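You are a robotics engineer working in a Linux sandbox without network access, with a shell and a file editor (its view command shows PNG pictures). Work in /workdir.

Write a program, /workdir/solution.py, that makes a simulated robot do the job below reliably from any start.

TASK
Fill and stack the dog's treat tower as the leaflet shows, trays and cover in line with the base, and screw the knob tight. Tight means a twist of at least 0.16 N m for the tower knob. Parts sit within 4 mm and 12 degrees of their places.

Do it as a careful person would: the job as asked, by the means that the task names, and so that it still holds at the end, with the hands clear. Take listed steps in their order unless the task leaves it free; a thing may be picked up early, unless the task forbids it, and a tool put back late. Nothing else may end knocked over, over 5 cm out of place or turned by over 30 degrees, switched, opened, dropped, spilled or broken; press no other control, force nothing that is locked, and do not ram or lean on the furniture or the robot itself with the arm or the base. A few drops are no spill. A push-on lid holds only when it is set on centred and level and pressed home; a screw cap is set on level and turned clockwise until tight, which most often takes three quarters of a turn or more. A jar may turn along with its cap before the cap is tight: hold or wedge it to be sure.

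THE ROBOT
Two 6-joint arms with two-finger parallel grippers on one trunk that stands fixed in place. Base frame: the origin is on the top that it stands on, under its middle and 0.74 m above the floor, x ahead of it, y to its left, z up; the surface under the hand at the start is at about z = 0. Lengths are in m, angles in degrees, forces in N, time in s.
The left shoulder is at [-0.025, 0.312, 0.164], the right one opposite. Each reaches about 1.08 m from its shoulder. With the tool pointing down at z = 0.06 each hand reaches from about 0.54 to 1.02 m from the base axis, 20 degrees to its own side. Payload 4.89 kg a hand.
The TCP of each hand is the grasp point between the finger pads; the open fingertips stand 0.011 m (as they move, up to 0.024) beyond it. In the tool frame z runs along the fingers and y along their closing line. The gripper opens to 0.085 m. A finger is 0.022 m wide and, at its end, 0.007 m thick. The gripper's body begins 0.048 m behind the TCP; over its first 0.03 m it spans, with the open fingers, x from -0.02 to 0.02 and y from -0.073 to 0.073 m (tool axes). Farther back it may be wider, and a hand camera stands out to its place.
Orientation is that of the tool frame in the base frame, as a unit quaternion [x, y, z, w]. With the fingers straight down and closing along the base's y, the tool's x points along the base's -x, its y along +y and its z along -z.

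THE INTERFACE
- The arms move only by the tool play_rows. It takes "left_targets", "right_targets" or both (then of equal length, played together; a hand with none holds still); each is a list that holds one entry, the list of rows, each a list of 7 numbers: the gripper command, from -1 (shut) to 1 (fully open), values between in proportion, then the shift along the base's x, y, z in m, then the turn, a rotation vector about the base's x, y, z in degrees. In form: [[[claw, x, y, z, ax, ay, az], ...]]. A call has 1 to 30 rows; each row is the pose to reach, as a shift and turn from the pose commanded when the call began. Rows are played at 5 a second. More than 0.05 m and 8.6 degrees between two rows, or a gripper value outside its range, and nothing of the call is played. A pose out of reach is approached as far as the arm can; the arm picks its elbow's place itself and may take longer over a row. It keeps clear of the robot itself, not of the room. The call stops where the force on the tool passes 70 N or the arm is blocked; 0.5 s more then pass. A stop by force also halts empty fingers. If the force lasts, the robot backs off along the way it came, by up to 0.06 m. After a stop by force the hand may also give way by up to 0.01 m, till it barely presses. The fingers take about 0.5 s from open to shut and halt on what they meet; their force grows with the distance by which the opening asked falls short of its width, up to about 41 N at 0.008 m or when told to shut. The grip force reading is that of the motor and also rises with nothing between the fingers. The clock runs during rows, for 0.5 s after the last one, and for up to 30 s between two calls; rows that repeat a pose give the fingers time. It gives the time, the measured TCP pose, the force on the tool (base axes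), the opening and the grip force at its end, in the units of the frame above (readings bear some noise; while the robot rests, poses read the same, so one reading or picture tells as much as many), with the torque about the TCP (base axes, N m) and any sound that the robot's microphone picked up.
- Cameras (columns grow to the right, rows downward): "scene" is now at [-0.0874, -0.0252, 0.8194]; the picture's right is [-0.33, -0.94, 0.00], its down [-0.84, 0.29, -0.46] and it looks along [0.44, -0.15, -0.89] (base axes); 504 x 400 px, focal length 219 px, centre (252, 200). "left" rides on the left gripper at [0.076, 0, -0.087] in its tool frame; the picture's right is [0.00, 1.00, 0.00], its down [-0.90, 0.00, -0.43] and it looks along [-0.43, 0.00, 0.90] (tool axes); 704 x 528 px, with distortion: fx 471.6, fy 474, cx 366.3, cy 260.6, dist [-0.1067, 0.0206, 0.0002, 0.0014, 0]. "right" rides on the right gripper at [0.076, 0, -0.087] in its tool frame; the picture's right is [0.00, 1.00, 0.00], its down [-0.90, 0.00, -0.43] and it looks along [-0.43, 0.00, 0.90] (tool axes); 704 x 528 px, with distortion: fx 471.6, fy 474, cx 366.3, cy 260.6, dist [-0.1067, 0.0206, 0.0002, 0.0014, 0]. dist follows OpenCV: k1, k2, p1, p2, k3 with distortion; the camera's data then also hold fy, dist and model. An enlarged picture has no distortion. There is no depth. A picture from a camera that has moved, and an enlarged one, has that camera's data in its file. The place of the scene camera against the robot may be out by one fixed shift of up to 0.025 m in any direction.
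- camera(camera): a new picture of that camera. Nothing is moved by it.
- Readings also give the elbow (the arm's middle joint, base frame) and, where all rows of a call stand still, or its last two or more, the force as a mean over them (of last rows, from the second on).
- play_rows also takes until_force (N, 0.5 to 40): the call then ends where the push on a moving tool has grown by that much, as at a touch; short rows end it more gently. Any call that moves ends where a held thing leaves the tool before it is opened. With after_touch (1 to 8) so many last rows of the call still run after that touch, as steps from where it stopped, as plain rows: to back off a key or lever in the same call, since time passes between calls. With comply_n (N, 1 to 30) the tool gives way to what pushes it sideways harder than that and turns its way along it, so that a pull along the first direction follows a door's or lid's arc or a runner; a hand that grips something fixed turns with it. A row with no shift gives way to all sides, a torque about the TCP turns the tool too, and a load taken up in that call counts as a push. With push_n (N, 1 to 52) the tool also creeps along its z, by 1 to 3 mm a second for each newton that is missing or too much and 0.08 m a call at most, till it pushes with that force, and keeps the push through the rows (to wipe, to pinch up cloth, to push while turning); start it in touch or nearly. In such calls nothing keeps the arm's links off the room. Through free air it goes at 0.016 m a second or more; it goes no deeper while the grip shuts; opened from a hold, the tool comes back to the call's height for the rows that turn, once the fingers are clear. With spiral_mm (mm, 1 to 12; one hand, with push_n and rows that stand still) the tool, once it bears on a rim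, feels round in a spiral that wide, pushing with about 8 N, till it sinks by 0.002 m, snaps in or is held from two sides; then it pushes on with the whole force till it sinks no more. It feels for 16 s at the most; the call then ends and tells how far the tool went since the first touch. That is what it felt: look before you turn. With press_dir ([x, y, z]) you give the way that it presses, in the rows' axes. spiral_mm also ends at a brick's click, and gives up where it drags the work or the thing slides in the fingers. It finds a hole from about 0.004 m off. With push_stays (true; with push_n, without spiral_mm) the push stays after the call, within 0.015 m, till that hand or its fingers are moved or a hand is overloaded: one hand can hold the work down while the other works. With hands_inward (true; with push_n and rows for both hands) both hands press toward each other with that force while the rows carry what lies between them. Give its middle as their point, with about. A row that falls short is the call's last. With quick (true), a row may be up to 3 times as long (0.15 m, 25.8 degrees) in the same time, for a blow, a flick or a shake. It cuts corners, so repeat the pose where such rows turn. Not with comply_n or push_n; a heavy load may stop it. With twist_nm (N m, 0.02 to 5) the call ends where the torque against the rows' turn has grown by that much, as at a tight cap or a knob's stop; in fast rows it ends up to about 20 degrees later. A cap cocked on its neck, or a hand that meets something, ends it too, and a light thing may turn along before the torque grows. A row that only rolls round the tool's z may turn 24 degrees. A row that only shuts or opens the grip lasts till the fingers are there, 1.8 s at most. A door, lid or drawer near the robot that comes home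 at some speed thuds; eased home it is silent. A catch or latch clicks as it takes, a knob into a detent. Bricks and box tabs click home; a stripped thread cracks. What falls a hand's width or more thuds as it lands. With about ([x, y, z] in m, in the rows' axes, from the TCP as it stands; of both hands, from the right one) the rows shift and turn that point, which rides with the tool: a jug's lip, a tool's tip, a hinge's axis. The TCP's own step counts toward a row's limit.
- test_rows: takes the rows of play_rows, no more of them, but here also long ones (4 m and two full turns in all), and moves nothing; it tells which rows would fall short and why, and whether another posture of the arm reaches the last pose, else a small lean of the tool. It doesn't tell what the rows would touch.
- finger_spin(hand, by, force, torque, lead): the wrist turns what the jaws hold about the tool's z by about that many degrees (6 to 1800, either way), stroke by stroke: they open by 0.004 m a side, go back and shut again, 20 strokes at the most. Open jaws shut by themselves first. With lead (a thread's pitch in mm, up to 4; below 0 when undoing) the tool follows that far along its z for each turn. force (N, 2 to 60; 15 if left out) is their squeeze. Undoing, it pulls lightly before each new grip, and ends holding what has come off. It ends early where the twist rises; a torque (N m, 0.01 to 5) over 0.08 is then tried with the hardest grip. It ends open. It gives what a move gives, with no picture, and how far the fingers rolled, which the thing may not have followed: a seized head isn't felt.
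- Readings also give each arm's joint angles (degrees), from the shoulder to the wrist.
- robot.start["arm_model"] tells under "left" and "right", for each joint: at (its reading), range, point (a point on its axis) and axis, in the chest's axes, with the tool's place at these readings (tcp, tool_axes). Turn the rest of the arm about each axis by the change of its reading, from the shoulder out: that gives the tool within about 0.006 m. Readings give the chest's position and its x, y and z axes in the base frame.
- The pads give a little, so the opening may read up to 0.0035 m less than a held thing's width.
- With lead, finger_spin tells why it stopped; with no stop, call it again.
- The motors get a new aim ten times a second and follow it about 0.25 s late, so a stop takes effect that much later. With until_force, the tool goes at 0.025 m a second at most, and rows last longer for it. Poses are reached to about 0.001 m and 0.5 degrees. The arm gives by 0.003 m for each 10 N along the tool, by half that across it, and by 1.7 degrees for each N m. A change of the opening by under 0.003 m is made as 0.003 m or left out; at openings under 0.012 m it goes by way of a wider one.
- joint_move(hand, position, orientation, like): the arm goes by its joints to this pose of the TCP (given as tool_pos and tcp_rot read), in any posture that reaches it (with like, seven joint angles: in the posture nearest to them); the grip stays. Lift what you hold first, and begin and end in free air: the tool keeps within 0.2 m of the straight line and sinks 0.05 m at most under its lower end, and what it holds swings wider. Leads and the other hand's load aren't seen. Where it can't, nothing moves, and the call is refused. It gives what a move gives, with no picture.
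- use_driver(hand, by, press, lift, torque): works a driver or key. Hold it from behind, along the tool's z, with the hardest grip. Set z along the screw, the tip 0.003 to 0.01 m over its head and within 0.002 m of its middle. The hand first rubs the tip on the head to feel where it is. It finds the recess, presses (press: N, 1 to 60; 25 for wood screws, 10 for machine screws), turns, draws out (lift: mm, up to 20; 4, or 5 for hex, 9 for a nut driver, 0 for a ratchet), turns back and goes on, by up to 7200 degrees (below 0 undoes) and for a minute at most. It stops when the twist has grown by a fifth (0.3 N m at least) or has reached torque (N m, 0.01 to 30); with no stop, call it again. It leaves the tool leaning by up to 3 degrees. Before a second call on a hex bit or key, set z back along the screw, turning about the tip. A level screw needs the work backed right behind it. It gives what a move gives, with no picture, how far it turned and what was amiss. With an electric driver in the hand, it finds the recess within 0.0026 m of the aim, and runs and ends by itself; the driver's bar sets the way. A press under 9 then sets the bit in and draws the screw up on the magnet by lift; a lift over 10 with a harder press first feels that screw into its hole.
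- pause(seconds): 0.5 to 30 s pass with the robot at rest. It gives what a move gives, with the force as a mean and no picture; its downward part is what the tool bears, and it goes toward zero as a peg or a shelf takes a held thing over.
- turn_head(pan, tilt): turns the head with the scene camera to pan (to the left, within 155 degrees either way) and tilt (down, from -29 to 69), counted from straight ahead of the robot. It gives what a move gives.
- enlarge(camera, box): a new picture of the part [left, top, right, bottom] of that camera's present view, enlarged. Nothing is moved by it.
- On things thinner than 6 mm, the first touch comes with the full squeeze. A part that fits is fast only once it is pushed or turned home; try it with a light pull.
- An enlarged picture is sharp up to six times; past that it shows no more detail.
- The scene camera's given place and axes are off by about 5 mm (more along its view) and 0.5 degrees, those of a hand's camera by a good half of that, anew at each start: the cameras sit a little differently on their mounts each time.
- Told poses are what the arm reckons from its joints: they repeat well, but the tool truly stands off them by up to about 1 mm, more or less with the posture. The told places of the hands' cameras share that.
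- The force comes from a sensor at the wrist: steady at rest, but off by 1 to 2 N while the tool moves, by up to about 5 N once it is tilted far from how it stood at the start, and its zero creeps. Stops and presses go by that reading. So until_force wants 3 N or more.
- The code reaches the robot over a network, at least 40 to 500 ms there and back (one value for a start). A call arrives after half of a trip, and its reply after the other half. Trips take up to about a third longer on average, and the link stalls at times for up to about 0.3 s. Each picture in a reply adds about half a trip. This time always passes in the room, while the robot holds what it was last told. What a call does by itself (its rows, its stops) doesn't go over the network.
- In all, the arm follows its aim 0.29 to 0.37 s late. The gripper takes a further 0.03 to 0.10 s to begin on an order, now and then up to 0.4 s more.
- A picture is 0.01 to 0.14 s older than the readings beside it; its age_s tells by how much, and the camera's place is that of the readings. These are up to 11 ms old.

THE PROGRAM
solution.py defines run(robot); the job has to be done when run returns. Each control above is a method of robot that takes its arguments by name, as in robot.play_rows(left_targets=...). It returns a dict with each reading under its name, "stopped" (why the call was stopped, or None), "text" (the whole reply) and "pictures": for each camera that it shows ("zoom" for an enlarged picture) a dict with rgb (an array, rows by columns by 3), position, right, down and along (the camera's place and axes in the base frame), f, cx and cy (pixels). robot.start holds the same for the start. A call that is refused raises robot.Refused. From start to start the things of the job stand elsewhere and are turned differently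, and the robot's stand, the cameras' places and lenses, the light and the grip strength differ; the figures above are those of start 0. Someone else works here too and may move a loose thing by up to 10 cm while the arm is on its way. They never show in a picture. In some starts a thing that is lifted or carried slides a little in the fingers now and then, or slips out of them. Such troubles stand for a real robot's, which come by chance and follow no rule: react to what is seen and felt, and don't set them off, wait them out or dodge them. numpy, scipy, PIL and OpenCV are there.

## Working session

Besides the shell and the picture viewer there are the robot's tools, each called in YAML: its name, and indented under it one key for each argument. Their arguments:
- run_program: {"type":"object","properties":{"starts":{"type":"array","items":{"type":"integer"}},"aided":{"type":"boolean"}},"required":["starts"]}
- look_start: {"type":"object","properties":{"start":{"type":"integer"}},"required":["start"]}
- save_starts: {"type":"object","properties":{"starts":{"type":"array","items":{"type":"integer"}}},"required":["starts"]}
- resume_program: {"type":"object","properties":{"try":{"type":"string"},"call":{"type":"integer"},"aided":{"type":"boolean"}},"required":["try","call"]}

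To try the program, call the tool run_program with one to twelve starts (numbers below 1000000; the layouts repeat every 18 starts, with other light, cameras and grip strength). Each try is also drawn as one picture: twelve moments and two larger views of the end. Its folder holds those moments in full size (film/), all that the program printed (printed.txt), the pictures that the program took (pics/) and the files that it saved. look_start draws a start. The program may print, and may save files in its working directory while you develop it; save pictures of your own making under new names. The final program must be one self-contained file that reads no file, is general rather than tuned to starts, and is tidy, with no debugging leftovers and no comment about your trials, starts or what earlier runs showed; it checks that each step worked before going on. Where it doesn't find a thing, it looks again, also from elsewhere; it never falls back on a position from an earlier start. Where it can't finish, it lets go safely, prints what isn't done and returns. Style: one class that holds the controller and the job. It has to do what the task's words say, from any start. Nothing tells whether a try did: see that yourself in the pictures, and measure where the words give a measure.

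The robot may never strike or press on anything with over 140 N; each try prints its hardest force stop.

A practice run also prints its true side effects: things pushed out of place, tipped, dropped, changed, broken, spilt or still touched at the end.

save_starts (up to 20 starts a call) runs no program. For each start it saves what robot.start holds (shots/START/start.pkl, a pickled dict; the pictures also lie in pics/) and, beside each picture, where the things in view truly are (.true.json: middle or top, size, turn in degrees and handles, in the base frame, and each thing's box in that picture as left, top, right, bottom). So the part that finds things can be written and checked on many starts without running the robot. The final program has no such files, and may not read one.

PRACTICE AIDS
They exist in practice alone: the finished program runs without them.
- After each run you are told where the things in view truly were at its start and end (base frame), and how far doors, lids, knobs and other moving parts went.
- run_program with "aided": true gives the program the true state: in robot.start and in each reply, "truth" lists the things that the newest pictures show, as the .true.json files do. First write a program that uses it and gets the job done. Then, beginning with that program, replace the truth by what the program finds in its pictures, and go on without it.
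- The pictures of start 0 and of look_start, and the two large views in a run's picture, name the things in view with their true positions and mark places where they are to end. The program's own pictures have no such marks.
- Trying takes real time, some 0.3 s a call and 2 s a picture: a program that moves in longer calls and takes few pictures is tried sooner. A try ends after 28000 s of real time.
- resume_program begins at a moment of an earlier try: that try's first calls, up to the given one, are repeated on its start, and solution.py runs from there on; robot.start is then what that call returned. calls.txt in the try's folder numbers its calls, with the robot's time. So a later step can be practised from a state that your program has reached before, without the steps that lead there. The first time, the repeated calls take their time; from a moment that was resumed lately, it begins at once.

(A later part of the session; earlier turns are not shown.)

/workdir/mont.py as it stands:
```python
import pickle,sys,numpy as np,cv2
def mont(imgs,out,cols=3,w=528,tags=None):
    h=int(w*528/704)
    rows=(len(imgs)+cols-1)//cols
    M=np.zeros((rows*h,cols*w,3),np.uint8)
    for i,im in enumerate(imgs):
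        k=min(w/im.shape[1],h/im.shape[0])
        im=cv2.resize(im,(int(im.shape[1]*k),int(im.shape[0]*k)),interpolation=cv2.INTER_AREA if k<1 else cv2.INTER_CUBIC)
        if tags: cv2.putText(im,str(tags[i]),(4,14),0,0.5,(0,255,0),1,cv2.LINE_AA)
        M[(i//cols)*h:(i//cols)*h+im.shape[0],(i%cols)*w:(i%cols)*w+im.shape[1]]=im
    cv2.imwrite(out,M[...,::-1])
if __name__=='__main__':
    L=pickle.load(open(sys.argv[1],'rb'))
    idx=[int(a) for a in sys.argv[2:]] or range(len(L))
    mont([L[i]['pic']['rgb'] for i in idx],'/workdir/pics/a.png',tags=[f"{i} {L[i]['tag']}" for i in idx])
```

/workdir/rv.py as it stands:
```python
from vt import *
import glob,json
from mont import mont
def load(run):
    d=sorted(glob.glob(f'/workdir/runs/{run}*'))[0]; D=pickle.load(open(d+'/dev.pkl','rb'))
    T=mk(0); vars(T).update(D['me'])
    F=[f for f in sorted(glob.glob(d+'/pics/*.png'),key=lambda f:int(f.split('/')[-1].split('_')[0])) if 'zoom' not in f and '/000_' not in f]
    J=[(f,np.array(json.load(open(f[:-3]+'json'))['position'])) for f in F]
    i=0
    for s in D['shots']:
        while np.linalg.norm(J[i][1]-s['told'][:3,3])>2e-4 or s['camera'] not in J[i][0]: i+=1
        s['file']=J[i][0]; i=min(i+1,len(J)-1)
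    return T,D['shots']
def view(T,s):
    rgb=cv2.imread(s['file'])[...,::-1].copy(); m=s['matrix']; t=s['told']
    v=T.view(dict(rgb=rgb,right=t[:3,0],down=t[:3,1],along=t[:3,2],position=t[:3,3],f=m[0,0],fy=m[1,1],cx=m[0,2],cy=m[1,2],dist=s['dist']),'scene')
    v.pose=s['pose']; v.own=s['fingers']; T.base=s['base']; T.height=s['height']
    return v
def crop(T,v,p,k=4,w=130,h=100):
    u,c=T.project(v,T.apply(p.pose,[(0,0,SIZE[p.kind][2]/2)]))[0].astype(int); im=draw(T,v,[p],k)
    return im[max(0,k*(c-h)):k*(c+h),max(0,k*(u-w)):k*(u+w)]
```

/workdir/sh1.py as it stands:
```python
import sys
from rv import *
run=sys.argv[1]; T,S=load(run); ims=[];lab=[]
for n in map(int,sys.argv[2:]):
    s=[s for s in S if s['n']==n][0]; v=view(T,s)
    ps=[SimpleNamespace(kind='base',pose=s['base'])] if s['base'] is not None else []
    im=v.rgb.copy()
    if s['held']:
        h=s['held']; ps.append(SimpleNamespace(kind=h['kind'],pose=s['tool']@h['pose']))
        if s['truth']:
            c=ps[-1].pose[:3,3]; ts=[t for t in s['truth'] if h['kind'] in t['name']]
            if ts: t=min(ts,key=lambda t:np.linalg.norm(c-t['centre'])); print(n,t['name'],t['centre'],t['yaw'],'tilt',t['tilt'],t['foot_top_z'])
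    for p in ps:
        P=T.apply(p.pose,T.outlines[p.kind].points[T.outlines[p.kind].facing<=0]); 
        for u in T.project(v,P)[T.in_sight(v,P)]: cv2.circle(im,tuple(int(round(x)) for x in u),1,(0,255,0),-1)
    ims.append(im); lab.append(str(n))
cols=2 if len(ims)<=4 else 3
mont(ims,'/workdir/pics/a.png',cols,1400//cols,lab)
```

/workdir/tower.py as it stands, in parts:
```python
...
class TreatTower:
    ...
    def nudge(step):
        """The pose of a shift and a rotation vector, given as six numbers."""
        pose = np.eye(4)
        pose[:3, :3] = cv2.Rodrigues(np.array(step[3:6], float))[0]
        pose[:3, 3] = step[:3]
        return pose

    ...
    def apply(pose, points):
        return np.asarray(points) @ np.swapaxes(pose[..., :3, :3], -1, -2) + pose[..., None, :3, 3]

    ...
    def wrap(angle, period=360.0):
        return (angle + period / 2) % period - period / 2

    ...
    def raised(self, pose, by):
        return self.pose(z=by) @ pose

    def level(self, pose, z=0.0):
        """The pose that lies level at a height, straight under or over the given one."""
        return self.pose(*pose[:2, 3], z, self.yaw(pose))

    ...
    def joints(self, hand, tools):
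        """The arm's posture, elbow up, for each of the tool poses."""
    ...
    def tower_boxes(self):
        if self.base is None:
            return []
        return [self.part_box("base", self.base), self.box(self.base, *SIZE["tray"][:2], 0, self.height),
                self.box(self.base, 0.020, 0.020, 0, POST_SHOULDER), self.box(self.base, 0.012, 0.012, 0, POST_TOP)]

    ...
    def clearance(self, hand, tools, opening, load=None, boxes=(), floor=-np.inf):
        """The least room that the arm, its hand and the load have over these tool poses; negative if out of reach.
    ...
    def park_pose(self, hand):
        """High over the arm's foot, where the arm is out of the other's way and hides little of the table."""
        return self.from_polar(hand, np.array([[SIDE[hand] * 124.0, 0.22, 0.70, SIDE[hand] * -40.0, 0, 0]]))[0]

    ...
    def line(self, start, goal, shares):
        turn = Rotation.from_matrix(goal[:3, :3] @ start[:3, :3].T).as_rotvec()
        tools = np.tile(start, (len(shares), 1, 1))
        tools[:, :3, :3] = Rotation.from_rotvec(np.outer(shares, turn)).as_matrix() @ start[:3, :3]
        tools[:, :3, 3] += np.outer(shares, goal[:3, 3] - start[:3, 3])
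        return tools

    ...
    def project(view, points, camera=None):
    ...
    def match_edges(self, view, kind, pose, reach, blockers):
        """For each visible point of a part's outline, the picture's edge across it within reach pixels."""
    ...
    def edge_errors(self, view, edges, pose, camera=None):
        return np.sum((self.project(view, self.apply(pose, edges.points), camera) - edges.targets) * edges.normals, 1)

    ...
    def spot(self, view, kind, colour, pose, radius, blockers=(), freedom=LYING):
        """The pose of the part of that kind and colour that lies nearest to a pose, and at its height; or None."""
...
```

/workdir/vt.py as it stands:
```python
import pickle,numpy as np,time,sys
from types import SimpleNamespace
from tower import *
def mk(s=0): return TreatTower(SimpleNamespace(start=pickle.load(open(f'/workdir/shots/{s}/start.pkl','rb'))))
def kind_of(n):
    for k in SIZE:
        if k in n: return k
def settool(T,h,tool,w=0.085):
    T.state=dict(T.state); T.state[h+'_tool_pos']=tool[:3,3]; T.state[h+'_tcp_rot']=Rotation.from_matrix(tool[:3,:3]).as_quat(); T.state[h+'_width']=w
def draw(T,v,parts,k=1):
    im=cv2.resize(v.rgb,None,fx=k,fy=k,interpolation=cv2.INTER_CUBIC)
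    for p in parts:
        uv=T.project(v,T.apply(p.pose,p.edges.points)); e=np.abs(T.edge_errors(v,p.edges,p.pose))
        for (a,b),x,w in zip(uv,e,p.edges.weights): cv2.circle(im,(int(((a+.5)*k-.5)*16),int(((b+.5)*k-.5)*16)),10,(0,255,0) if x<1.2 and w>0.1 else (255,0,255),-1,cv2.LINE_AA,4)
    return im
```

```bash
cd /workdir && grep -E "plan purple" runs/02[0-7]_start{0,18,36}/log.txt 2>/dev/null | cut -c1-160; cat > q1.py <<'E'
from rv import *
np.set_printoptions(precision=0,suppress=True,linewidth=200)
for run,ns in (('028_start36',(201,203,228,256)),('028_start54',(229,231))):
    T,S=load(run); T.held=None
    for h in SIDE: T.rest[h]=T.park_pose(h)
    print(run,T.foot)
    for s in S:
        if s['n'] in ns:
            t=s['tool']; T.base=s['base']
            c=T.clearance('right',t[None],0.069); a=T.joints('right',t[None])
            print(s['n'],t[:3,3]*1e3,(t[:3,2]*100),(t[:3,0]*100),'%.1f'%(c*1e3),T.gaps*1e3,'head',a.heading,'roll',a.roll,'elbow',a.elbow*1e3,'wrist',a.wrist*1e3)
E
python3 q1.py
```

```text
runs/020_start0/log.txt:247 516s c95 plan purple tray ('left', -0.054, -24.0, 0.001, 0.016)
runs/020_start0/log.txt:274 582s c123 plan purple tray ('left', 0.054, 24.0, 0.016, 0.016)
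runs/025_start18/log.txt:228 0s c1 plan purple tray ('right', 0.085, 48.0, 0.019, 0.016)
runs/025_start18/log.txt:262 516s c31 plan purple tray ('right', 0.054, 48.0, 0.007, 0.016)
runs/025_start18/log.txt:289 567s c61 plan purple tray ('right', 0.085, 48.0, 0.014, 0.016)
runs/025_start18/log.txt:317 633s c92 plan purple tray ('right', 0.054, 48.0, 0.003, 0.016)
runs/025_start18/log.txt:347 695s c121 plan purple tray ('left', -0.085, -16.0, 0.009, 0.016)
runs/025_start18/log.txt:382 782s c154 plan purple tray ('left', 0.085, 16.0, 0.009, 0.016)
runs/027_start36/log.txt:197 404s c79 plan purple tray ('right', 0.085, 48.0, 0.019, 0.016)
runs/027_start36/log.txt:244 529s c121 plan purple tray ('right', 0.054, 48.0, 0.006, 0.016)
runs/027_start36/log.txt:291 647s c159 plan purple tray ('right', 0.054, 48.0, 0.002, 0.016)
runs/027_start36/log.txt:342 772s c197 plan purple tray ('right', 0.054, 48.0, -0.003, 0.016)
runs/027_start36/log.txt:389 890s c234 plan purple tray ('right', 0.054, 48.0, -0.007, 0.016)
runs/027_start36/log.txt:438 1012s c270 plan purple tray ('right', 0.054, 48.0, -0.013, 0.016)
028_start36 {'left': array([0., 0., 0.]), 'right': array([ 0., -0.,  0.])}
201 [ 204. -391.   54.] [ -9. -74. -66.] [ -8. -66.  75.] 4.3 [429.   4.  17.  inf  61.  78. 524. 489. 180. 180. 174. 172. 311.] head [21.] roll [-51.] elbow [[ -21. -452.  580.]] wrist [[ 191. -368.  261.]]
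203 [ 204. -391.   44.] [ -9. -74. -67.] [ -8. -66.  75.] 4.8 [420.   5.  17.  inf  51.  68. 524. 497. 180. 180. 174. 163. 308.] head [21.] roll [-51.] elbow [[  -2. -444.  584.]] wrist [[ 192. -368.  252.]]
228 [ 204. -391.   54.] [ -9. -73. -67.] [ -8. -67.  74.] 4.2 [429.   4.  18.  inf  62.  79. 524. 489. 179. 179. 173. 172. 311.] head [21.] roll [-52.] elbow [[ -25. -452.  579.]] wrist [[ 191. -370.  263.]]
256 [ 189. -514.   54.] [  9.  74. -67.] [ 8. 66. 75.] -3.9 [492.  -4.  97.  inf  62.  79. 511. 244. 330. 333. 298. 246. 338.] head [-96.] roll [1.] elbow [[  67. -356.  584.]] wrist [[  40. -614.  290.]]
028_start54 {'left': array([0., 0., 0.]), 'right': array([ 0., -0.,  0.])}
229 [ 204. -392.   54.] [ -9. -74. -67.] [ -8. -66.  74.] 3.7 [429.   4.  17.  inf  62.  79. 524. 489. 179. 180. 174. 172. 312.] head [21.] roll [-52.] elbow [[ -25. -452.  579.]] wrist [[ 190. -370.  262.]]
231 [ 203. -392.   24.] [ -9. -74. -67.] [ -8. -66.  74.] 3.0 [405.   3.  17.  inf  32.  49. 525. 512. 180. 180. 174. 149. 305.] head [21.] roll [-52.] elbow [[  36. -429.  588.]] wrist [[ 189. -370.  232.]]
```

```bash
cd /workdir && grep -E "calib|scene" runs/028_start56/log.txt; awk '$1>=295 && $1<=372' runs/028_start56/log.txt | grep -v "loose" | cut -c1-200; python3 sh1.py 028_start56 307 490 512 518 540 565
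```

```text
40 82s c26 calib right 8 [ 6.6 -1.8  2. ] [-0.4 -0.6  0.7] 1.06
58 126s c32 calib left 8 [1.2 0.5 0.4] [-0.3 -0.1  0.2] 0.53
58 126s c32 scene [ -3.7  -1.1 -12. ]
296 590s c112 seen [ 3.2 -0.8 -0. ] -0.03 | err [ 0.7 -0.3 -0. ] -0.4
298 592s c112 seen [ 0.3  0.5 -0. ] -0.02 | err [ 0.4  0.3 -0. ] -0.4
299 595s c112 lower  [ 0.5 -0.3  0.3] [0.3, 0.4, -0.1]
300 595s c112 seen [ 0.4  0.1 -0. ] 0.29 | err [ 0.5  0.6 -0. ] -0.1
301 597s c112 grip 23.20 21.30
303 599s c112 hold 0.77 3 2.60 [ 0.5  0.6 -0. ] [-0.  -0.2  0.7] | err [-0.4  1.2  0.4] -0.7
305 606s c113 base [-1.1 -2.3 -0. ] 0.62 | err [ 2.8 -0.4 -0.5] 0.2
308 611s c113 hold 0.76 3 3.10 [0.6 0.4 0.4] [-0.   0.2  0.3] | err [-0.7  1.2  0.6] -0.6
308 611s c113 TROUBLE the teal tray is not as it was put 23.20 [326.2 -17.4 159. ]
312 624s c113 lower stopped in row 17  [ 0.5 -0.   2.5] [0.1, -0.1, 0.4]
334 675s c154 base [1.1 1.1 0. ] -0.76 | err [ 1.7  0.7 -0.5] -0.6
334 675s c154 placed tray [1.1 1.2 0. ] -0.52 | err [ 0.5  0.8 -0.5] -1.1
336 677s c154 base [0.2 0.8 0. ] -0.07 | err [ 0.9  0.9 -0.5] -0.6
336 677s c155 plan brown treat ('right', -0.014, 0.0, 0.02, 0.016, 0.0) [325.5  -2.2  97. ]
339 687s c156 seen [-3.   1.6  0. ] -0.32 | err [ 1. -1.  0.] -0.8
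341 690s c156 seen [-0.3  0.   0. ] 0.28 | err [ 1.1 -0.8  0. ] -0.5
342 693s c156 lower  [ 0.5  0.3 -0.4] [0.0, 0.5, 0.3]
343 693s c156 seen [ 0.1 -0.1  0. ] -0.13 | err [ 1.  -0.8  0. ] -0.7
344 695s c156 grip 23.20 21.80
346 697s c156 hold 0.76 3 5.90 [1.3 0.6 0.9] [ 0.  -0.3 -1.3] | err [ 1.5 -0.1 -0.2] 0.3
348 703s c157 base [-0.  -1.5 -0. ] 0.04 | err [ 2.4  0.8 -0.5] -0.6
351 707s c157 hold 0.69 3 7.00 [1.3 1.2 0.9] [-0.  -0.4 -1.4] | err [ 1.5  1.3 -0.1] 0.8
353 709s c157 hold 0.73 3 1.20 [ 0.6 -0.4 -0.7] [ 0.  -0.4 -0.3] | err [ 1.6  0.8 -0.8] 0.2
353 709s c157 placed tray [1.3 1.7 0. ] -0.45 | err [ 0.8  1.2 -0.5] -1.0
355 713s c157 lower  [ 0.3  0.6 -0.3] [0.9, -0.3, 0.0]
358 717s c157 placed treat [2.  1.4 0. ] -3.30 | err [1.8 0.8 0. ] -0.9
358 717s c157 SNAP orange cover
358 717s c159 plan orange cover ('right', -0.054, 0.0, 0.02, 0.016, 0.0) [324.4 -60.2 116. ]
361 726s c159 seen [3.3 1.2 0. ] -0.32 | err [0.4 1.1 0. ] -1.1
363 728s c160 seen [-0.1  0.7  0. ] -0.00 | err [-0.4  1.1  0. ] -1.1
364 731s c160 lower  [ 0.3 -0.3 -0.5] [0.3, 0.1, 0.0]
365 731s c160 seen [0.2 0.1 0. ] 0.01 | err [-0.5  1.3  0. ] -1.1
366 734s c160 grip 45.20 22.40
367 735s c160 TROUBLE the orange cover didn't come up 0.00 [428.3 169.5  68.3]Traceback (most recent call last):
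  File "/workdir/sh1.py", line 5, in <module>
    s=[s for s in S if s['n']==n][0]; v=view(T,s)
      ~~~~~~~~~~~~~~~~~~~~~~~~~~~^^^
IndexError: list index out of range
```

View /workdir/pics/a.png

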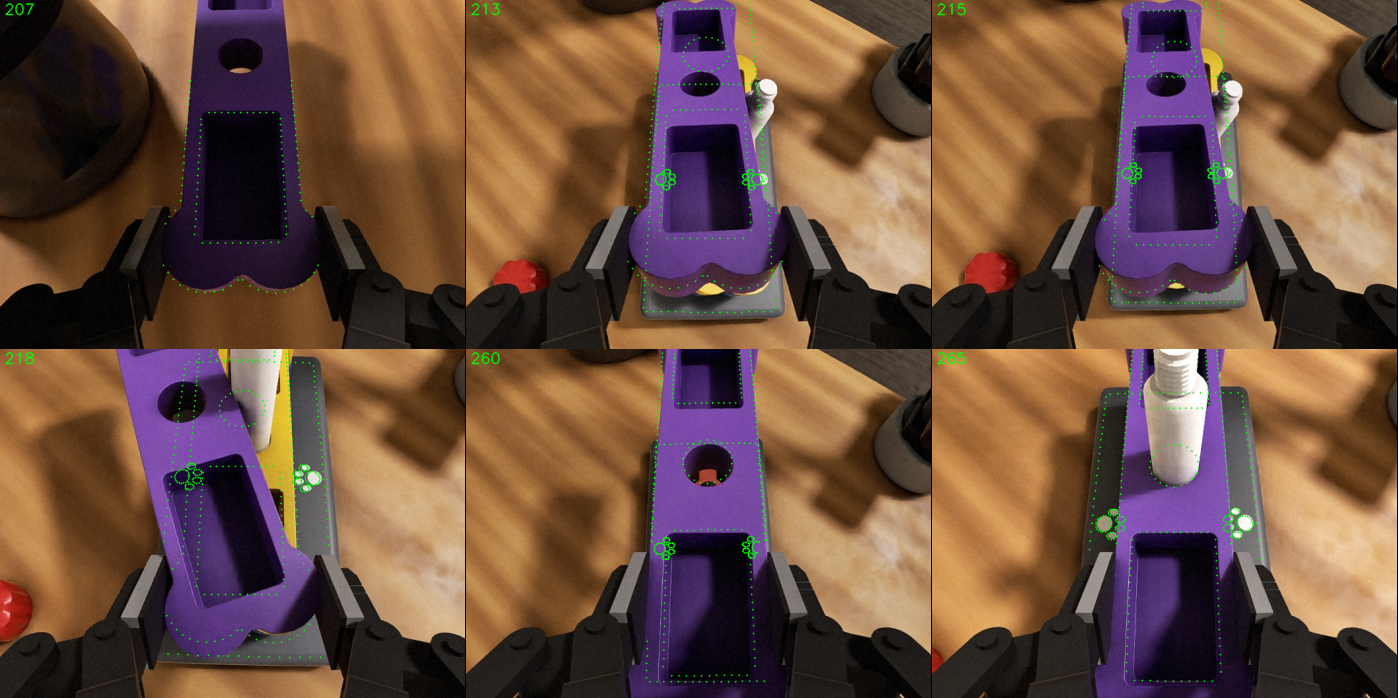

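```bash
cd /workdir && python3 - <<'E'
from rv import *
T,S=load('028_start56'); print([s['n'] for s in S if s['n']>300])
E
python3 sh1.py 028_start56 305 308 490 512 518 565
```

```text
[303, 305, 308, 309, 317, 334, 336, 339, 341, 343, 346, 348, 351, 353, 358, 361, 363, 365, 368, 373, 390, 393, 395, 397, 400, 402, 405, 410, 413, 415, 417, 420, 422, 425, 430, 432, 434, 436, 439, 441, 444, 446, 454, 471, 473, 475, 477, 480, 482, 485, 490, 491, 495, 512, 518, 519, 523, 540, 546, 565, 566, 569, 586, 592, 600]
305 brown bone treat [0.174, -0.103, 0.186] 88.0 tilt 1 [0.178, 0.194]
308 brown bone treat [0.327, -0.004, 0.136] 89.0 tilt 0 [0.128, 0.144]
```

View /workdir/pics/a.png

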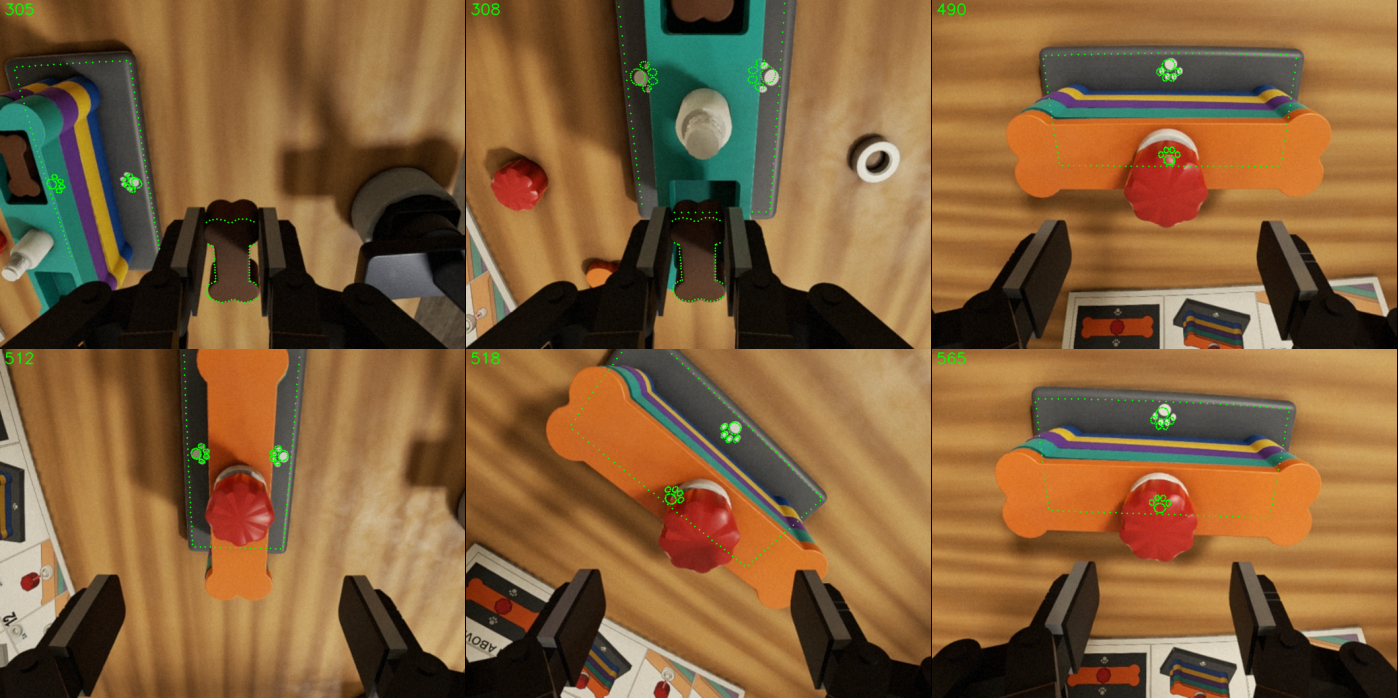

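```bash
cd /workdir && grep -hE "calib" runs/02[378]*/log.txt | awk '{print $NF}' | sort -n | tr '\n' ' '; echo; grep -E "calib" runs/028*/log.txt | cut -c6-120; cat > c1.py <<'E'
from rv import *
import sys
np.set_printoptions(precision=2,suppress=True,linewidth=200)
run,hand=sys.argv[1:3]
T,S=load(run)
n_cal=[int(l.split()[0]) for l in open(glob.glob(f'runs/{run}*')[0]+'/log.txt') if 'calib '+hand in l][-1]
ss=[s for s in S if s['camera']==hand and s['n']<=n_cal][-8:]
tr=[t for s in ss for t in s['truth'] if 'base' in t['name']][-1]; print(tr)
sights=[]
for s in ss:
    v=view(T,s); v.pose=v.told@T.mount[hand]; T.height=0.024
    b=T.spot(v,'base','grey',s['base'],0.03,T.tower_boxes()[2:],LYING)
    f=T.fit(v,'base',b,0.003,LYING,T.tower_boxes()[2:]); 
    e=T.match_edges(v,'base',b,2.5,T.tower_boxes()[2:])
    print(s['n'],'err',(b[:2,3]-tr['centre'][:2])*1e3,'%.2f'%T.wrap(T.yaw(b)-tr['yaw'],180),'score %.2f'%f.score,'res80 %.2f'%np.percentile(np.abs(T.edge_errors(v,e,b)*e.weights*e.main),80),s['tool'][:3,3],'tool z',s['tool'][:3,2],'x',s['tool'][:3,0])
E
python3 c1.py 028_start56 right; python3 c1.py 028_start56 left
```

```text
0.35 0.37 0.38 0.38 0.39 0.40 0.40 0.40 0.40 0.40 0.41 0.41 0.42 0.42 0.42 0.42 0.42 0.42 0.43 0.43 0.43 0.44 0.44 0.44 0.44 0.45 0.45 0.46 0.47 0.47 0.47 0.47 0.47 0.47 0.47 0.49 0.49 0.49 0.49 0.49 0.49 0.50 0.50 0.50 0.50 0.50 0.52 0.53 0.53 0.53 0.53 0.53 0.54 0.54 0.56 0.57 0.58 0.59 0.60 0.60 0.60 0.62 0.62 0.62 0.64 0.67 0.69 0.69 0.77 1.04 1.06 1.11 1.13 1.15 1.18 1.24 1.26 
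028_start24/log.txt:39 86s c26 calib right 7 [-1.4 -0.4 -0.2] [-0.4 -0.   0. ] 0.56
028_start24/log.txt:54 125s c30 calib left 7 [-2.1  3.4  3.5] [ 0.1 -0.1 -0.1] 0.42
028_start36/log.txt:41 85s c26 calib right 8 [1.  2.  3.4] [ 0.  -0.4  0.2] 0.37
028_start36/log.txt:59 128s c31 calib left 8 [-1.2  2.  -0.4] [-0.1  0.3  0.1] 0.45
028_start48/log.txt:41 92s c27 calib right 8 [-1.1 -0.9  3.8] [-0.3  0.2 -0.1] 0.49
028_start48/log.txt:55 128s c30 calib left 6 [ 2.3 -2.7 -0.3] [-0.2 -0.6  0.5] 1.26
028_start54/log.txt:42 96s c26 calib right 8 [ 1.2  4.6 -0.7] [-0.1  0.1 -0. ] 0.38
028_start54/log.txt:60 143s c31 calib left 8 [1.6 0.9 0. ] [0.1 0.1 0. ] 0.40
028_start55/log.txt:42 100s c26 calib right 8 [-3.2  2.  -0.6] [-0.2 -0.  -0. ] 0.44
028_start55/log.txt:60 148s c31 calib left 8 [0.9 2.  1.4] [-0.1 -0.3  0.1] 0.62
028_start56/log.txt:40 82s c26 calib right 8 [ 6.6 -1.8  2. ] [-0.4 -0.6  0.7] 1.06
028_start56/log.txt:58 126s c32 calib left 8 [1.2 0.5 0.4] [-0.3 -0.1  0.2] 0.53
028_start57/log.txt:38 93s c25 calib right 6 [-0.5  0.5 -3. ] [-0.3  0.1 -0. ] 0.54
028_start57/log.txt:52 133s c29 calib left 6 [ 0.3 -4.2  0.8] [ 0.1 -0.2 -0.2] 0.44
028_start58/log.txt:69 145s c48 calib right 8 [0.6 2.6 2. ] [-0.  -0.1 -0.2] 0.49
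028_start58/log.txt:86 189s c53 calib left 8 [ 0.3 -1.7 -0. ] [-0.   0.1  0.3] 0.52
028_start59/log.txt:41 93s c27 calib right 8 [3.3 2.2 4.2] [ 0.1  0.2 -0.2] 0.38
028_start59/log.txt:59 139s c32 calib left 8 [0.9 0.8 6.4] [0.1 0.  0.2] 0.50
028_start60/log.txt:64 138s c47 calib right 6 [-0.1  0.8 -5.5] [-0.1 -0.   0. ] 0.47
028_start60/log.txt:79 177s c51 calib left 7 [-0.1 -0.7  5.6] [-0.3 -0.   0.2] 0.47
028_start61/log.txt:42 92s c27 calib right 8 [0.6 0.2 5.1] [-0.1  0.1 -0. ] 0.62
028_start61/log.txt:60 137s c32 calib left 8 [ 0.2 -0.1  2.3] [-0.3  0.1 -0.1] 0.45
028_start62/log.txt:42 94s c26 calib right 8 [-2.3 -0.8  6.2] [-0.1 -0.  -0.2] 0.53
028_start62/log.txt:60 140s c31 calib left 8 [-1.7 -1.9  0.7] [ 0.1 -0.1 -0.1] 0.47
{'name': 'tower base', 'centre': [0.322, -0.061, 0.077], 'size': [0.24, 0.12, 0.153], 'yaw': -92.0, 'tilt': 0, 'foot_top_z': [0.0, 0.153]}
26 err [2.46 0.73] -0.61 score 1.00 res80 0.56 [ 0.33 -0.06  0.22] tool z [-0.  0. -1.] x [0.24 0.97 0.  ]
28 err [1.32 0.07] -0.38 score 0.96 res80 0.53 [ 0.36 -0.14  0.19] tool z [-0.18  0.38 -0.91] x [-0.39  0.82  0.42]
30 err [2.04 0.3 ] -0.83 score 0.84 res80 1.02 [ 0.22 -0.02  0.12] tool z [ 0.15 -0.07 -0.99] x [-0.9   0.4  -0.17]
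32 err [2.14 1.05] -0.52 score 0.99 res80 0.56 [ 0.32 -0.06  0.22] tool z [ 0. -0. -1.] x [-0.96 -0.27 -0.  ]
34 err [2.16 1.05] -0.43 score 0.98 res80 0.67 [0.37 0.01 0.19] tool z [-0.24 -0.35 -0.91] x [-0.51 -0.75  0.42]
36 err [ 1.87 -0.31] -0.46 score 0.99 res80 0.47 [ 0.34 -0.17  0.12] tool z [-0.02  0.17 -0.99] x [ 0.1  -0.98 -0.17]
38 err [2.13 0.39] -0.52 score 0.98 res80 0.40 [ 0.33 -0.06  0.22] tool z [-0.  0. -1.] x [ 0.72 -0.69 -0.  ]
40 err [1.76 1.14] -0.50 score 0.96 res80 1.05 [ 0.24 -0.05  0.19] tool z [ 0.42 -0.03 -0.91] x [ 0.9  -0.07  0.42]
{'name': 'tower base', 'centre': [0.322, -0.061, 0.077], 'size': [0.24, 0.12, 0.153], 'yaw': -92.0, 'tilt': 0, 'foot_top_z': [0.0, 0.153]}
44 err [ 1.08 -0.28] -0.15 score 0.98 res80 0.40 [ 0.32 -0.06  0.22] tool z [-0.   -0.01 -1.  ] x [ 0.99 -0.12 -0.  ]
46 err [0.65 0.06] -0.14 score 1.00 res80 0.31 [ 0.25 -0.11  0.19] tool z [ 0.36  0.24 -0.9 ] x [0.76 0.49 0.43]
48 err [1.   0.08] -0.28 score 0.99 res80 0.57 [0.36 0.05 0.12] tool z [-0.05 -0.17 -0.98] x [ 0.28  0.94 -0.18]
50 err [0.93 0.06] -0.18 score 1.00 res80 0.29 [ 0.32 -0.06  0.22] tool z [-0.  0. -1.] x [-0.39  0.92  0.  ]
52 err [ 1.18 -0.15] -0.13 score 0.99 res80 0.63 [ 0.4  -0.1   0.19] tool z [-0.38  0.19 -0.91] x [-0.81  0.41  0.42]
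54 err [ 0.52 -0.1 ] -0.07 score 1.00 res80 0.40 [ 0.21 -0.09  0.12] tool z [ 0.17  0.04 -0.98] x [-0.96 -0.22 -0.17]
56 err [ 0.69 -0.11] -0.18 score 1.00 res80 0.35 [ 0.32 -0.06  0.22] tool z [ 0. -0. -1.] x [-0.6 -0.8  0. ]
58 err [1.01 0.08] -0.11 score 1.00 res80 0.36 [0.32 0.03 0.19] tool z [ 0.02 -0.42 -0.91] x [ 0.04 -0.91  0.42]
```

```bash
cd /workdir && cat > c2.py <<'E'
from rv import *
import sys
np.set_printoptions(precision=2,suppress=True,linewidth=200)
run,hand=sys.argv[1:3]
T,S=load(run)
n_cal=[int(l.split()[0]) for l in open(glob.glob(f'runs/{run}*')[0]+'/log.txt') if 'calib '+hand in l][-1]
ss=[s for s in S if s['camera']==hand and s['n']<=n_cal][-8:]
sights=[]
for s in ss:
    v=view(T,s); T.height=0.024
    b=T.spot(v,'base','grey',s['base'],0.12,T.tower_boxes()[2:],ROUGH)
    if b is None: continue
    sights.append((v,T.match_edges(v,'base',b,2.5,T.tower_boxes()[2:]),s))
B=T.level(b)
def errs(x,extra):
    base=B@T.nudge([x[6],x[7],0,0,0,x[8]]); out=[]
    for v,e,s in sights:
        m=v.matrix.copy()
        if 'f' in extra: v.matrix=m*np.array([[1+x[9],1,1],[1,1+x[9],1]])
        if 'c' in extra: v.matrix=v.matrix+np.array([[0,0,x[11]*1e3],[0,0,x[12]*1e3]])
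        d=v.dist
        if 'k' in extra: v.dist=np.array(d)+[x[13]*10,0,0,0,0]
        b2=T.raised(base,x[10]) if 'z' in extra else base
        out.append(T.edge_errors(v,e,b2,v.told@T.nudge(x))*e.weights*e.main); v.matrix=m; v.dist=d
    return out
for extra in ('','f','z','c','k','fzck'):
    r=least_squares(lambda x:np.concatenate(errs(x,extra)+[x[:3]/0.002,x[3:6]/0.0035,x[9:]/0.01]),np.zeros(14),loss='soft_l1',f_scale=0.4,x_scale=0.001)
    print('%5s'%extra,r.x[:3]*1e3,np.degrees(r.x[3:6]),r.x[9:]*1e3,'%.2f'%np.percentile(np.abs(r.fun),80),np.array([np.percentile(np.abs(e),80) for e in errs(r.x,extra)]))
    if extra=='': x0=r.x
ims=[]
base=B@T.nudge([x0[6],x0[7],0,0,0,x0[8]])
for v,e,s in sights:
    im=cv2.resize(v.rgb,None,fx=2,fy=2); P=T.project(v,T.apply(base,e.points),v.told@T.nudge(x0)); r=T.edge_errors(v,e,base,v.told@T.nudge(x0))
    for p,n,d,w,m in zip(P,e.normals,r,e.weights,e.main):
        if w>0.2: cv2.line(im,tuple((2*p+.5).astype(int)),tuple((2*(p-n*d*10)+.5).astype(int)),(0,255,0) if m else (0,100,255),2)
    ims.append(im)
mont(ims[:6],'pics/a.png',3,520,[str(s['n']) for _,_,s in sights])
E
python3 c2.py 028_start48 left; python3 c2.py 028_start56 left; python3 c2.py 028_start56 right
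```

```text
      [ 2.3  -2.77 -0.31] [-0.26 -0.56  0.46] [0. 0. 0. 0. 0.] 1.26 [1.53 2.44 0.65 1.02 0.46 0.49]
    f [ 2.12 -3.35 -4.04] [-0.36 -0.52  0.46] [13.2  0.   0.   0.   0. ] 1.29 [1.51 2.47 0.59 0.85 0.44 0.47]
    z [ 2.26 -2.93 -0.06] [-0.27 -0.55  0.45] [ 0.   -0.22  0.    0.    0.  ] 1.25 [1.51 2.48 0.67 0.96 0.43 0.48]
    c [ 2.97 -1.54 -0.38] [-0.93 -0.31  0.5 ] [0.   0.   3.31 7.8  0.  ] 1.20 [1.38 2.46 0.58 0.85 0.4  0.53]
    k [ 2.32 -2.82 -0.15] [-0.27 -0.56  0.45] [ 0.    0.    0.    0.   -0.42] 1.31 [1.61 2.39 0.66 1.08 0.48 0.49]
 fzck [ 3.05 -1.93 -2.43] [-1.11 -0.34  0.49] [ 9.44 -0.    3.15  8.76 -1.51] 1.15 [1.3  2.48 0.62 0.9  0.37 0.52]
      [1.2  0.51 0.45] [-0.33 -0.14  0.19] [0. 0. 0. 0. 0.] 0.53 [0.51 0.58 0.69 0.3  0.67 0.56 0.53 0.48]
    f [ 1.19  0.45 -0.12] [-0.34 -0.13  0.19] [1.98 0.   0.   0.   0.  ] 0.53 [0.5  0.58 0.66 0.3  0.68 0.56 0.53 0.48]
    z [1.12 0.17 1.46] [-0.35 -0.12  0.18] [ 0.   -0.81  0.    0.    0.  ] 0.45 [0.48 0.43 0.63 0.32 0.62 0.35 0.37 0.41]
    c [1.47 0.89 0.42] [-0.49 -0.06  0.2 ] [-0.    0.    1.15  2.06  0.  ] 0.52 [0.52 0.53 0.69 0.31 0.73 0.51 0.51 0.48]
    k [1.09 0.53 0.18] [-0.32 -0.11  0.18] [0.   0.   0.   0.   0.59] 0.53 [0.5  0.58 0.67 0.31 0.81 0.53 0.54 0.47]
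 fzck [1.31 0.25 1.81] [-0.32 -0.07  0.2 ] [-1.89 -0.79  0.79 -0.11  0.37] 0.44 [0.48 0.41 0.64 0.32 0.62 0.36 0.39 0.4 ]
      [ 6.6  -1.76  1.96] [-0.36 -0.57  0.65] [0. 0. 0. 0. 0.] 1.07 [0.92 1.68 1.16 0.8  0.91 1.18 0.53 1.15]
    f [ 6.61 -1.78  1.86] [-0.37 -0.57  0.65] [0.36 0.   0.   0.   0.  ] 1.07 [0.92 1.68 1.16 0.8  0.92 1.18 0.53 1.14]
    z [ 6.46 -2.31  3.19] [-0.4  -0.54  0.67] [ 0.   -1.12  0.    0.    0.  ] 1.00 [1.04 1.59 1.32 0.98 0.75 0.84 0.45 1.11]
    c [ 6.97 -1.41  1.94] [-0.61 -0.44  0.68] [-0.    0.    1.73  2.64  0.  ] 1.04 [1.   1.67 1.3  0.75 1.   1.08 0.65 1.09]
    k [ 6.57 -1.8   1.65] [-0.37 -0.56  0.63] [0.   0.   0.   0.   0.79] 1.08 [0.96 1.66 1.07 0.78 1.02 1.21 0.53 1.14]
 fzck [ 6.81 -1.95  4.55] [-0.46 -0.32  0.7 ] [-6.11 -1.11  2.53  0.99  0.87] 1.00 [1.1  1.59 1.28 1.   0.81 0.79 0.43 1.02]
```

View /workdir/pics/a.png

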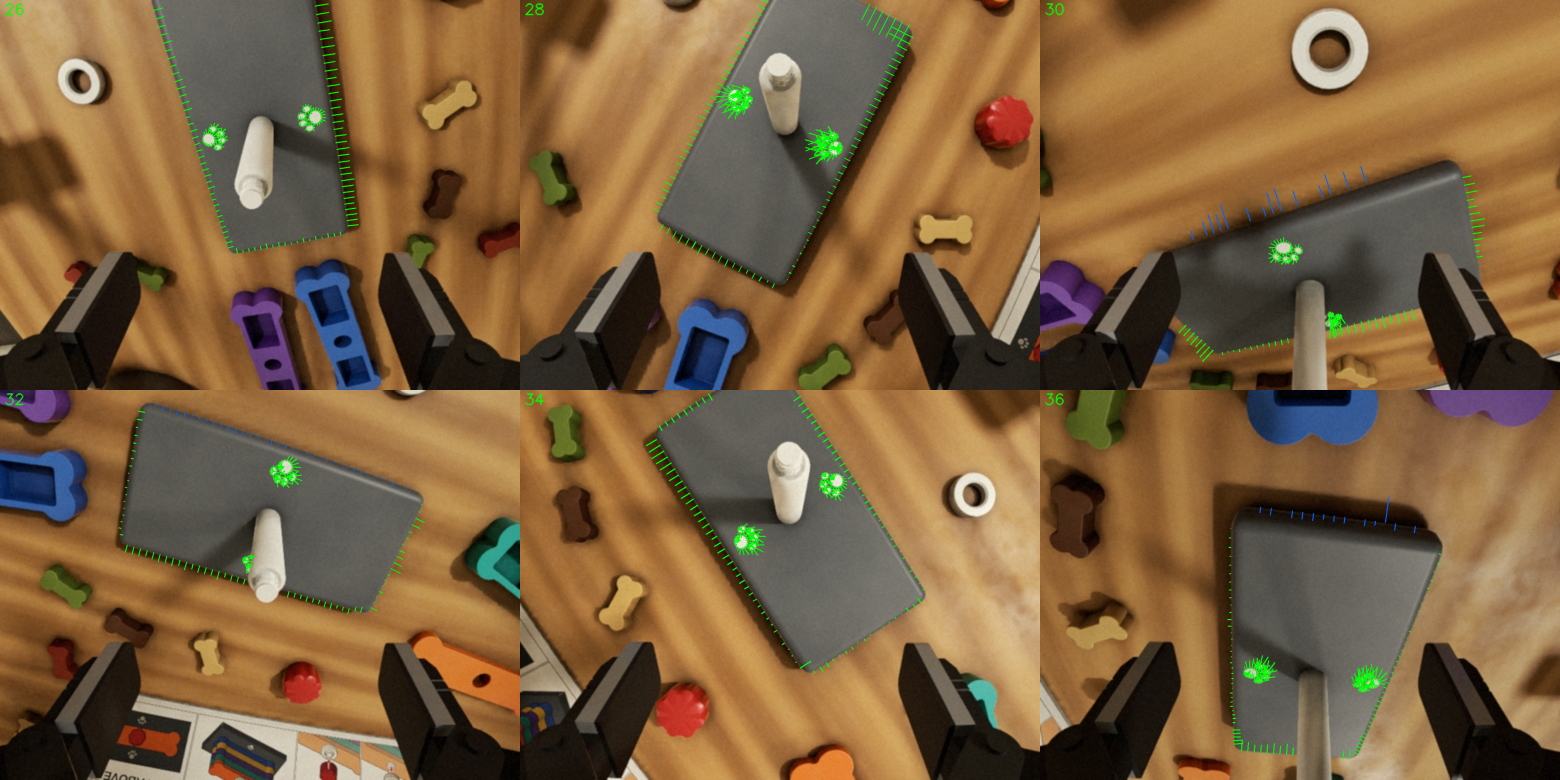

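```bash
cd /workdir && cat runs/028_start56/pics/030_right.json 2>/dev/null | head -c 700; ls runs/028_start56/pics | head -30 | tr '\n' ' '; python3 - <<'E'
import glob,json,re,numpy as np
for d in sorted(glob.glob('/workdir/runs/02[378]_*')):
    try: L=[l for l in open(d+'/log.txt') if 'calib' in l]
    except: continue
    C=[l.split() for l in open(d+'/calls.txt')]
    dt=[float(b[1])-float(a[1]) for a,b in zip(C,C[1:]) if b[3]=='camera' and a[3]=='play_rows']
    ages={h:[json.load(open(f)).get('age_s') for f in glob.glob(d+f'/pics/*_{h}.json')] for h in('right','left')}
    print(d[-12:],[(l.split()[4][0],l.split()[-1]) for l in L],'dt %.2f'%np.mean(dt),{h:np.round(np.percentile([a for a in v if a is not None] or [0],[10,90]),2).tolist() for h,v in ages.items()})
E
```

```text
000_left.json 000_left.png 000_right.json 000_right.png 000_scene.json 000_scene.png 009_scene.json 009_scene.png 010_zoom.json 010_zoom.png 011_zoom.json 011_zoom.png 012_zoom.json 012_zoom.png 013_zoom.json 013_zoom.png 014_zoom.json 014_zoom.png 015_zoom.json 015_zoom.png 016_zoom.json 016_zoom.png 017_zoom.json 017_zoom.png 018_zoom.json 018_zoom.png 019_zoom.json 019_zoom.png 020_zoom.json 020_zoom.png s/023_start1 [('r', '0.42'), ('l', '0.40')] dt 0.23 {'right': [0.02, 0.04], 'left': [0.02, 0.04]}
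/023_start13 [('r', '0.77'), ('l', '0.50')] dt 0.29 {'right': [0.1, 0.12], 'left': [0.09, 0.12]}
/023_start14 [('r', '0.62'), ('l', '0.60')] dt 0.08 {'right': [0.09, 0.12], 'left': [0.09, 0.11]}
/023_start15 [('r', '0.60'), ('l', '0.57')] dt 0.09 {'right': [0.1, 0.13], 'left': [0.1, 0.13]}
/023_start16 [('r', '0.42'), ('l', '0.50')] dt 0.43 {'right': [0.03, 0.05], 'left': [0.03, 0.05]}
/023_start17 [('r', '0.47'), ('l', '0.47')] dt 0.11 {'right': [0.02, 0.04], 'left': [0.02, 0.05]}
/023_start18 [('r', '0.40'), ('l', '0.44')] dt 0.06 {'right': [0.02, 0.04], 'left': [0.02, 0.04]}
s/023_start2 [('r', '0.53'), ('l', '0.43')] dt 0.12 {'right': [0.02, 0.05], 'left': [0.03, 0.05]}
/023_start23 [('r', '0.40'), ('l', '0.50')] dt 0.15 {'right': [0.07, 0.09], 'left': [0.06, 0.09]}
/023_start27 [('r', '0.47'), ('l', '0.46')] dt 0.04 {'right': [0.03, 0.05], 'left': [0.02, 0.05]}
/023_start30 [('r', '0.40'), ('l', '0.60')] dt 0.35 {'right': [0.02, 0.04], 'left': [0.02, 0.04]}
s/023_start4 [('r', '0.41'), ('l', '0.49')] dt 0.06 {'right': [0.03, 0.05], 'left': [0.03, 0.05]}
27_start1001 [('r', '0.67'), ('l', '0.41')] dt 0.29 {'right': [0.03, 0.05], 'left': [0.03, 0.05]}
27_start1002 [('r', '0.59'), ('l', '0.42')] dt 0.32 {'right': [0.03, 0.05], 'left': [0.02, 0.05]}
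27_start1003 [('r', '0.64'), ('l', '0.49')] dt 0.25 {'right': [0.02, 0.04], 'left': [0.02, 0.05]}
27_start1004 [('r', '0.42'), ('l', '0.53')] dt 0.14 {'right': [0.03, 0.05], 'left': [0.03, 0.05]}
27_start1005 [('r', '0.69'), ('l', '0.35')] dt 0.13 {'right': [0.09, 0.12], 'left': [0.09, 0.11]}
/027_start22 [('r', '0.47'), ('l', '0.49')] dt 0.15 {'right': [0.03, 0.05], 'left': [0.02, 0.05]}
/027_start24 [('r', '0.58'), ('l', '0.42')] dt 0.22 {'right': [0.03, 0.05], 'left': [0.03, 0.05]}
/027_start31 [('r', '0.69'), ('l', '0.43')] dt 0.26 {'right': [0.08, 0.11], 'left': [0.08, 0.11]}
/027_start36 [('r', '0.39'), ('l', '0.43')] dt 0.12 {'right': [0.03, 0.05], 'left': [0.03, 0.05]}
/027_start41 [('r', '0.54'), ('l', '0.44')] dt 0.17 {'right': [0.03, 0.05], 'left': [0.02, 0.05]}
/027_start45 [('r', '0.53'), ('l', '0.49')] dt 0.08 {'right': [0.02, 0.05], 'left': [0.02, 0.04]}
/027_start48 [('r', '0.50'), ('l', '1.04'), ('l', '1.24'), ('l', '1.18'), ('l', '1.15'), ('l', '1.13'), ('l', '1.11')] dt 0.27 {'right': [0.02, 0.05], 'left': [0.02, 0.05]}
/028_start24 [('r', '0.56'), ('l', '0.42')] dt 0.23 {'right': [0.03, 0.05], 'left': [0.02, 0.05]}
/028_start36 [('r', '0.37'), ('l', '0.45')] dt 0.12 {'right': [0.03, 0.05], 'left': [0.03, 0.05]}
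/028_start48 [('r', '0.49'), ('l', '1.26')] dt 0.26 {'right': [0.02, 0.05], 'left': [0.02, 0.05]}
/028_start54 [('r', '0.38'), ('l', '0.40')] dt 0.32 {'right': [0.11, 0.13], 'left': [0.1, 0.13]}
/028_start55 [('r', '0.44'), ('l', '0.62')] dt 0.37 {'right': [0.02, 0.05], 'left': [0.03, 0.05]}
/028_start56 [('r', '1.06'), ('l', '0.53')] dt 0.10 {'right': [0.02, 0.04], 'left': [0.01, 0.04]}
/028_start57 [('r', '0.54'), ('l', '0.44')] dt 0.44 {'right': [0.02, 0.04], 'left': [0.02, 0.04]}
/028_start58 [('r', '0.49'), ('l', '0.52')] dt 0.21 {'right': [0.02, 0.05], 'left': [0.02, 0.04]}
/028_start59 [('r', '0.38'), ('l', '0.50')] dt 0.31 {'right': [0.02, 0.04], 'left': [0.02, 0.04]}
/028_start60 [('r', '0.47'), ('l', '0.47')] dt 0.25 {'right': [0.02, 0.04], 'left': [0.02, 0.04]}
/028_start61 [('r', '0.62'), ('l', '0.45')] dt 0.23 {'right': [0.02, 0.04], 'left': [0.02, 0.04]}
/028_start62 [('r', '0.53'), ('l', '0.47')] dt 0.30 {'right': [0.02, 0.05], 'left': [0.02, 0.05]}
```

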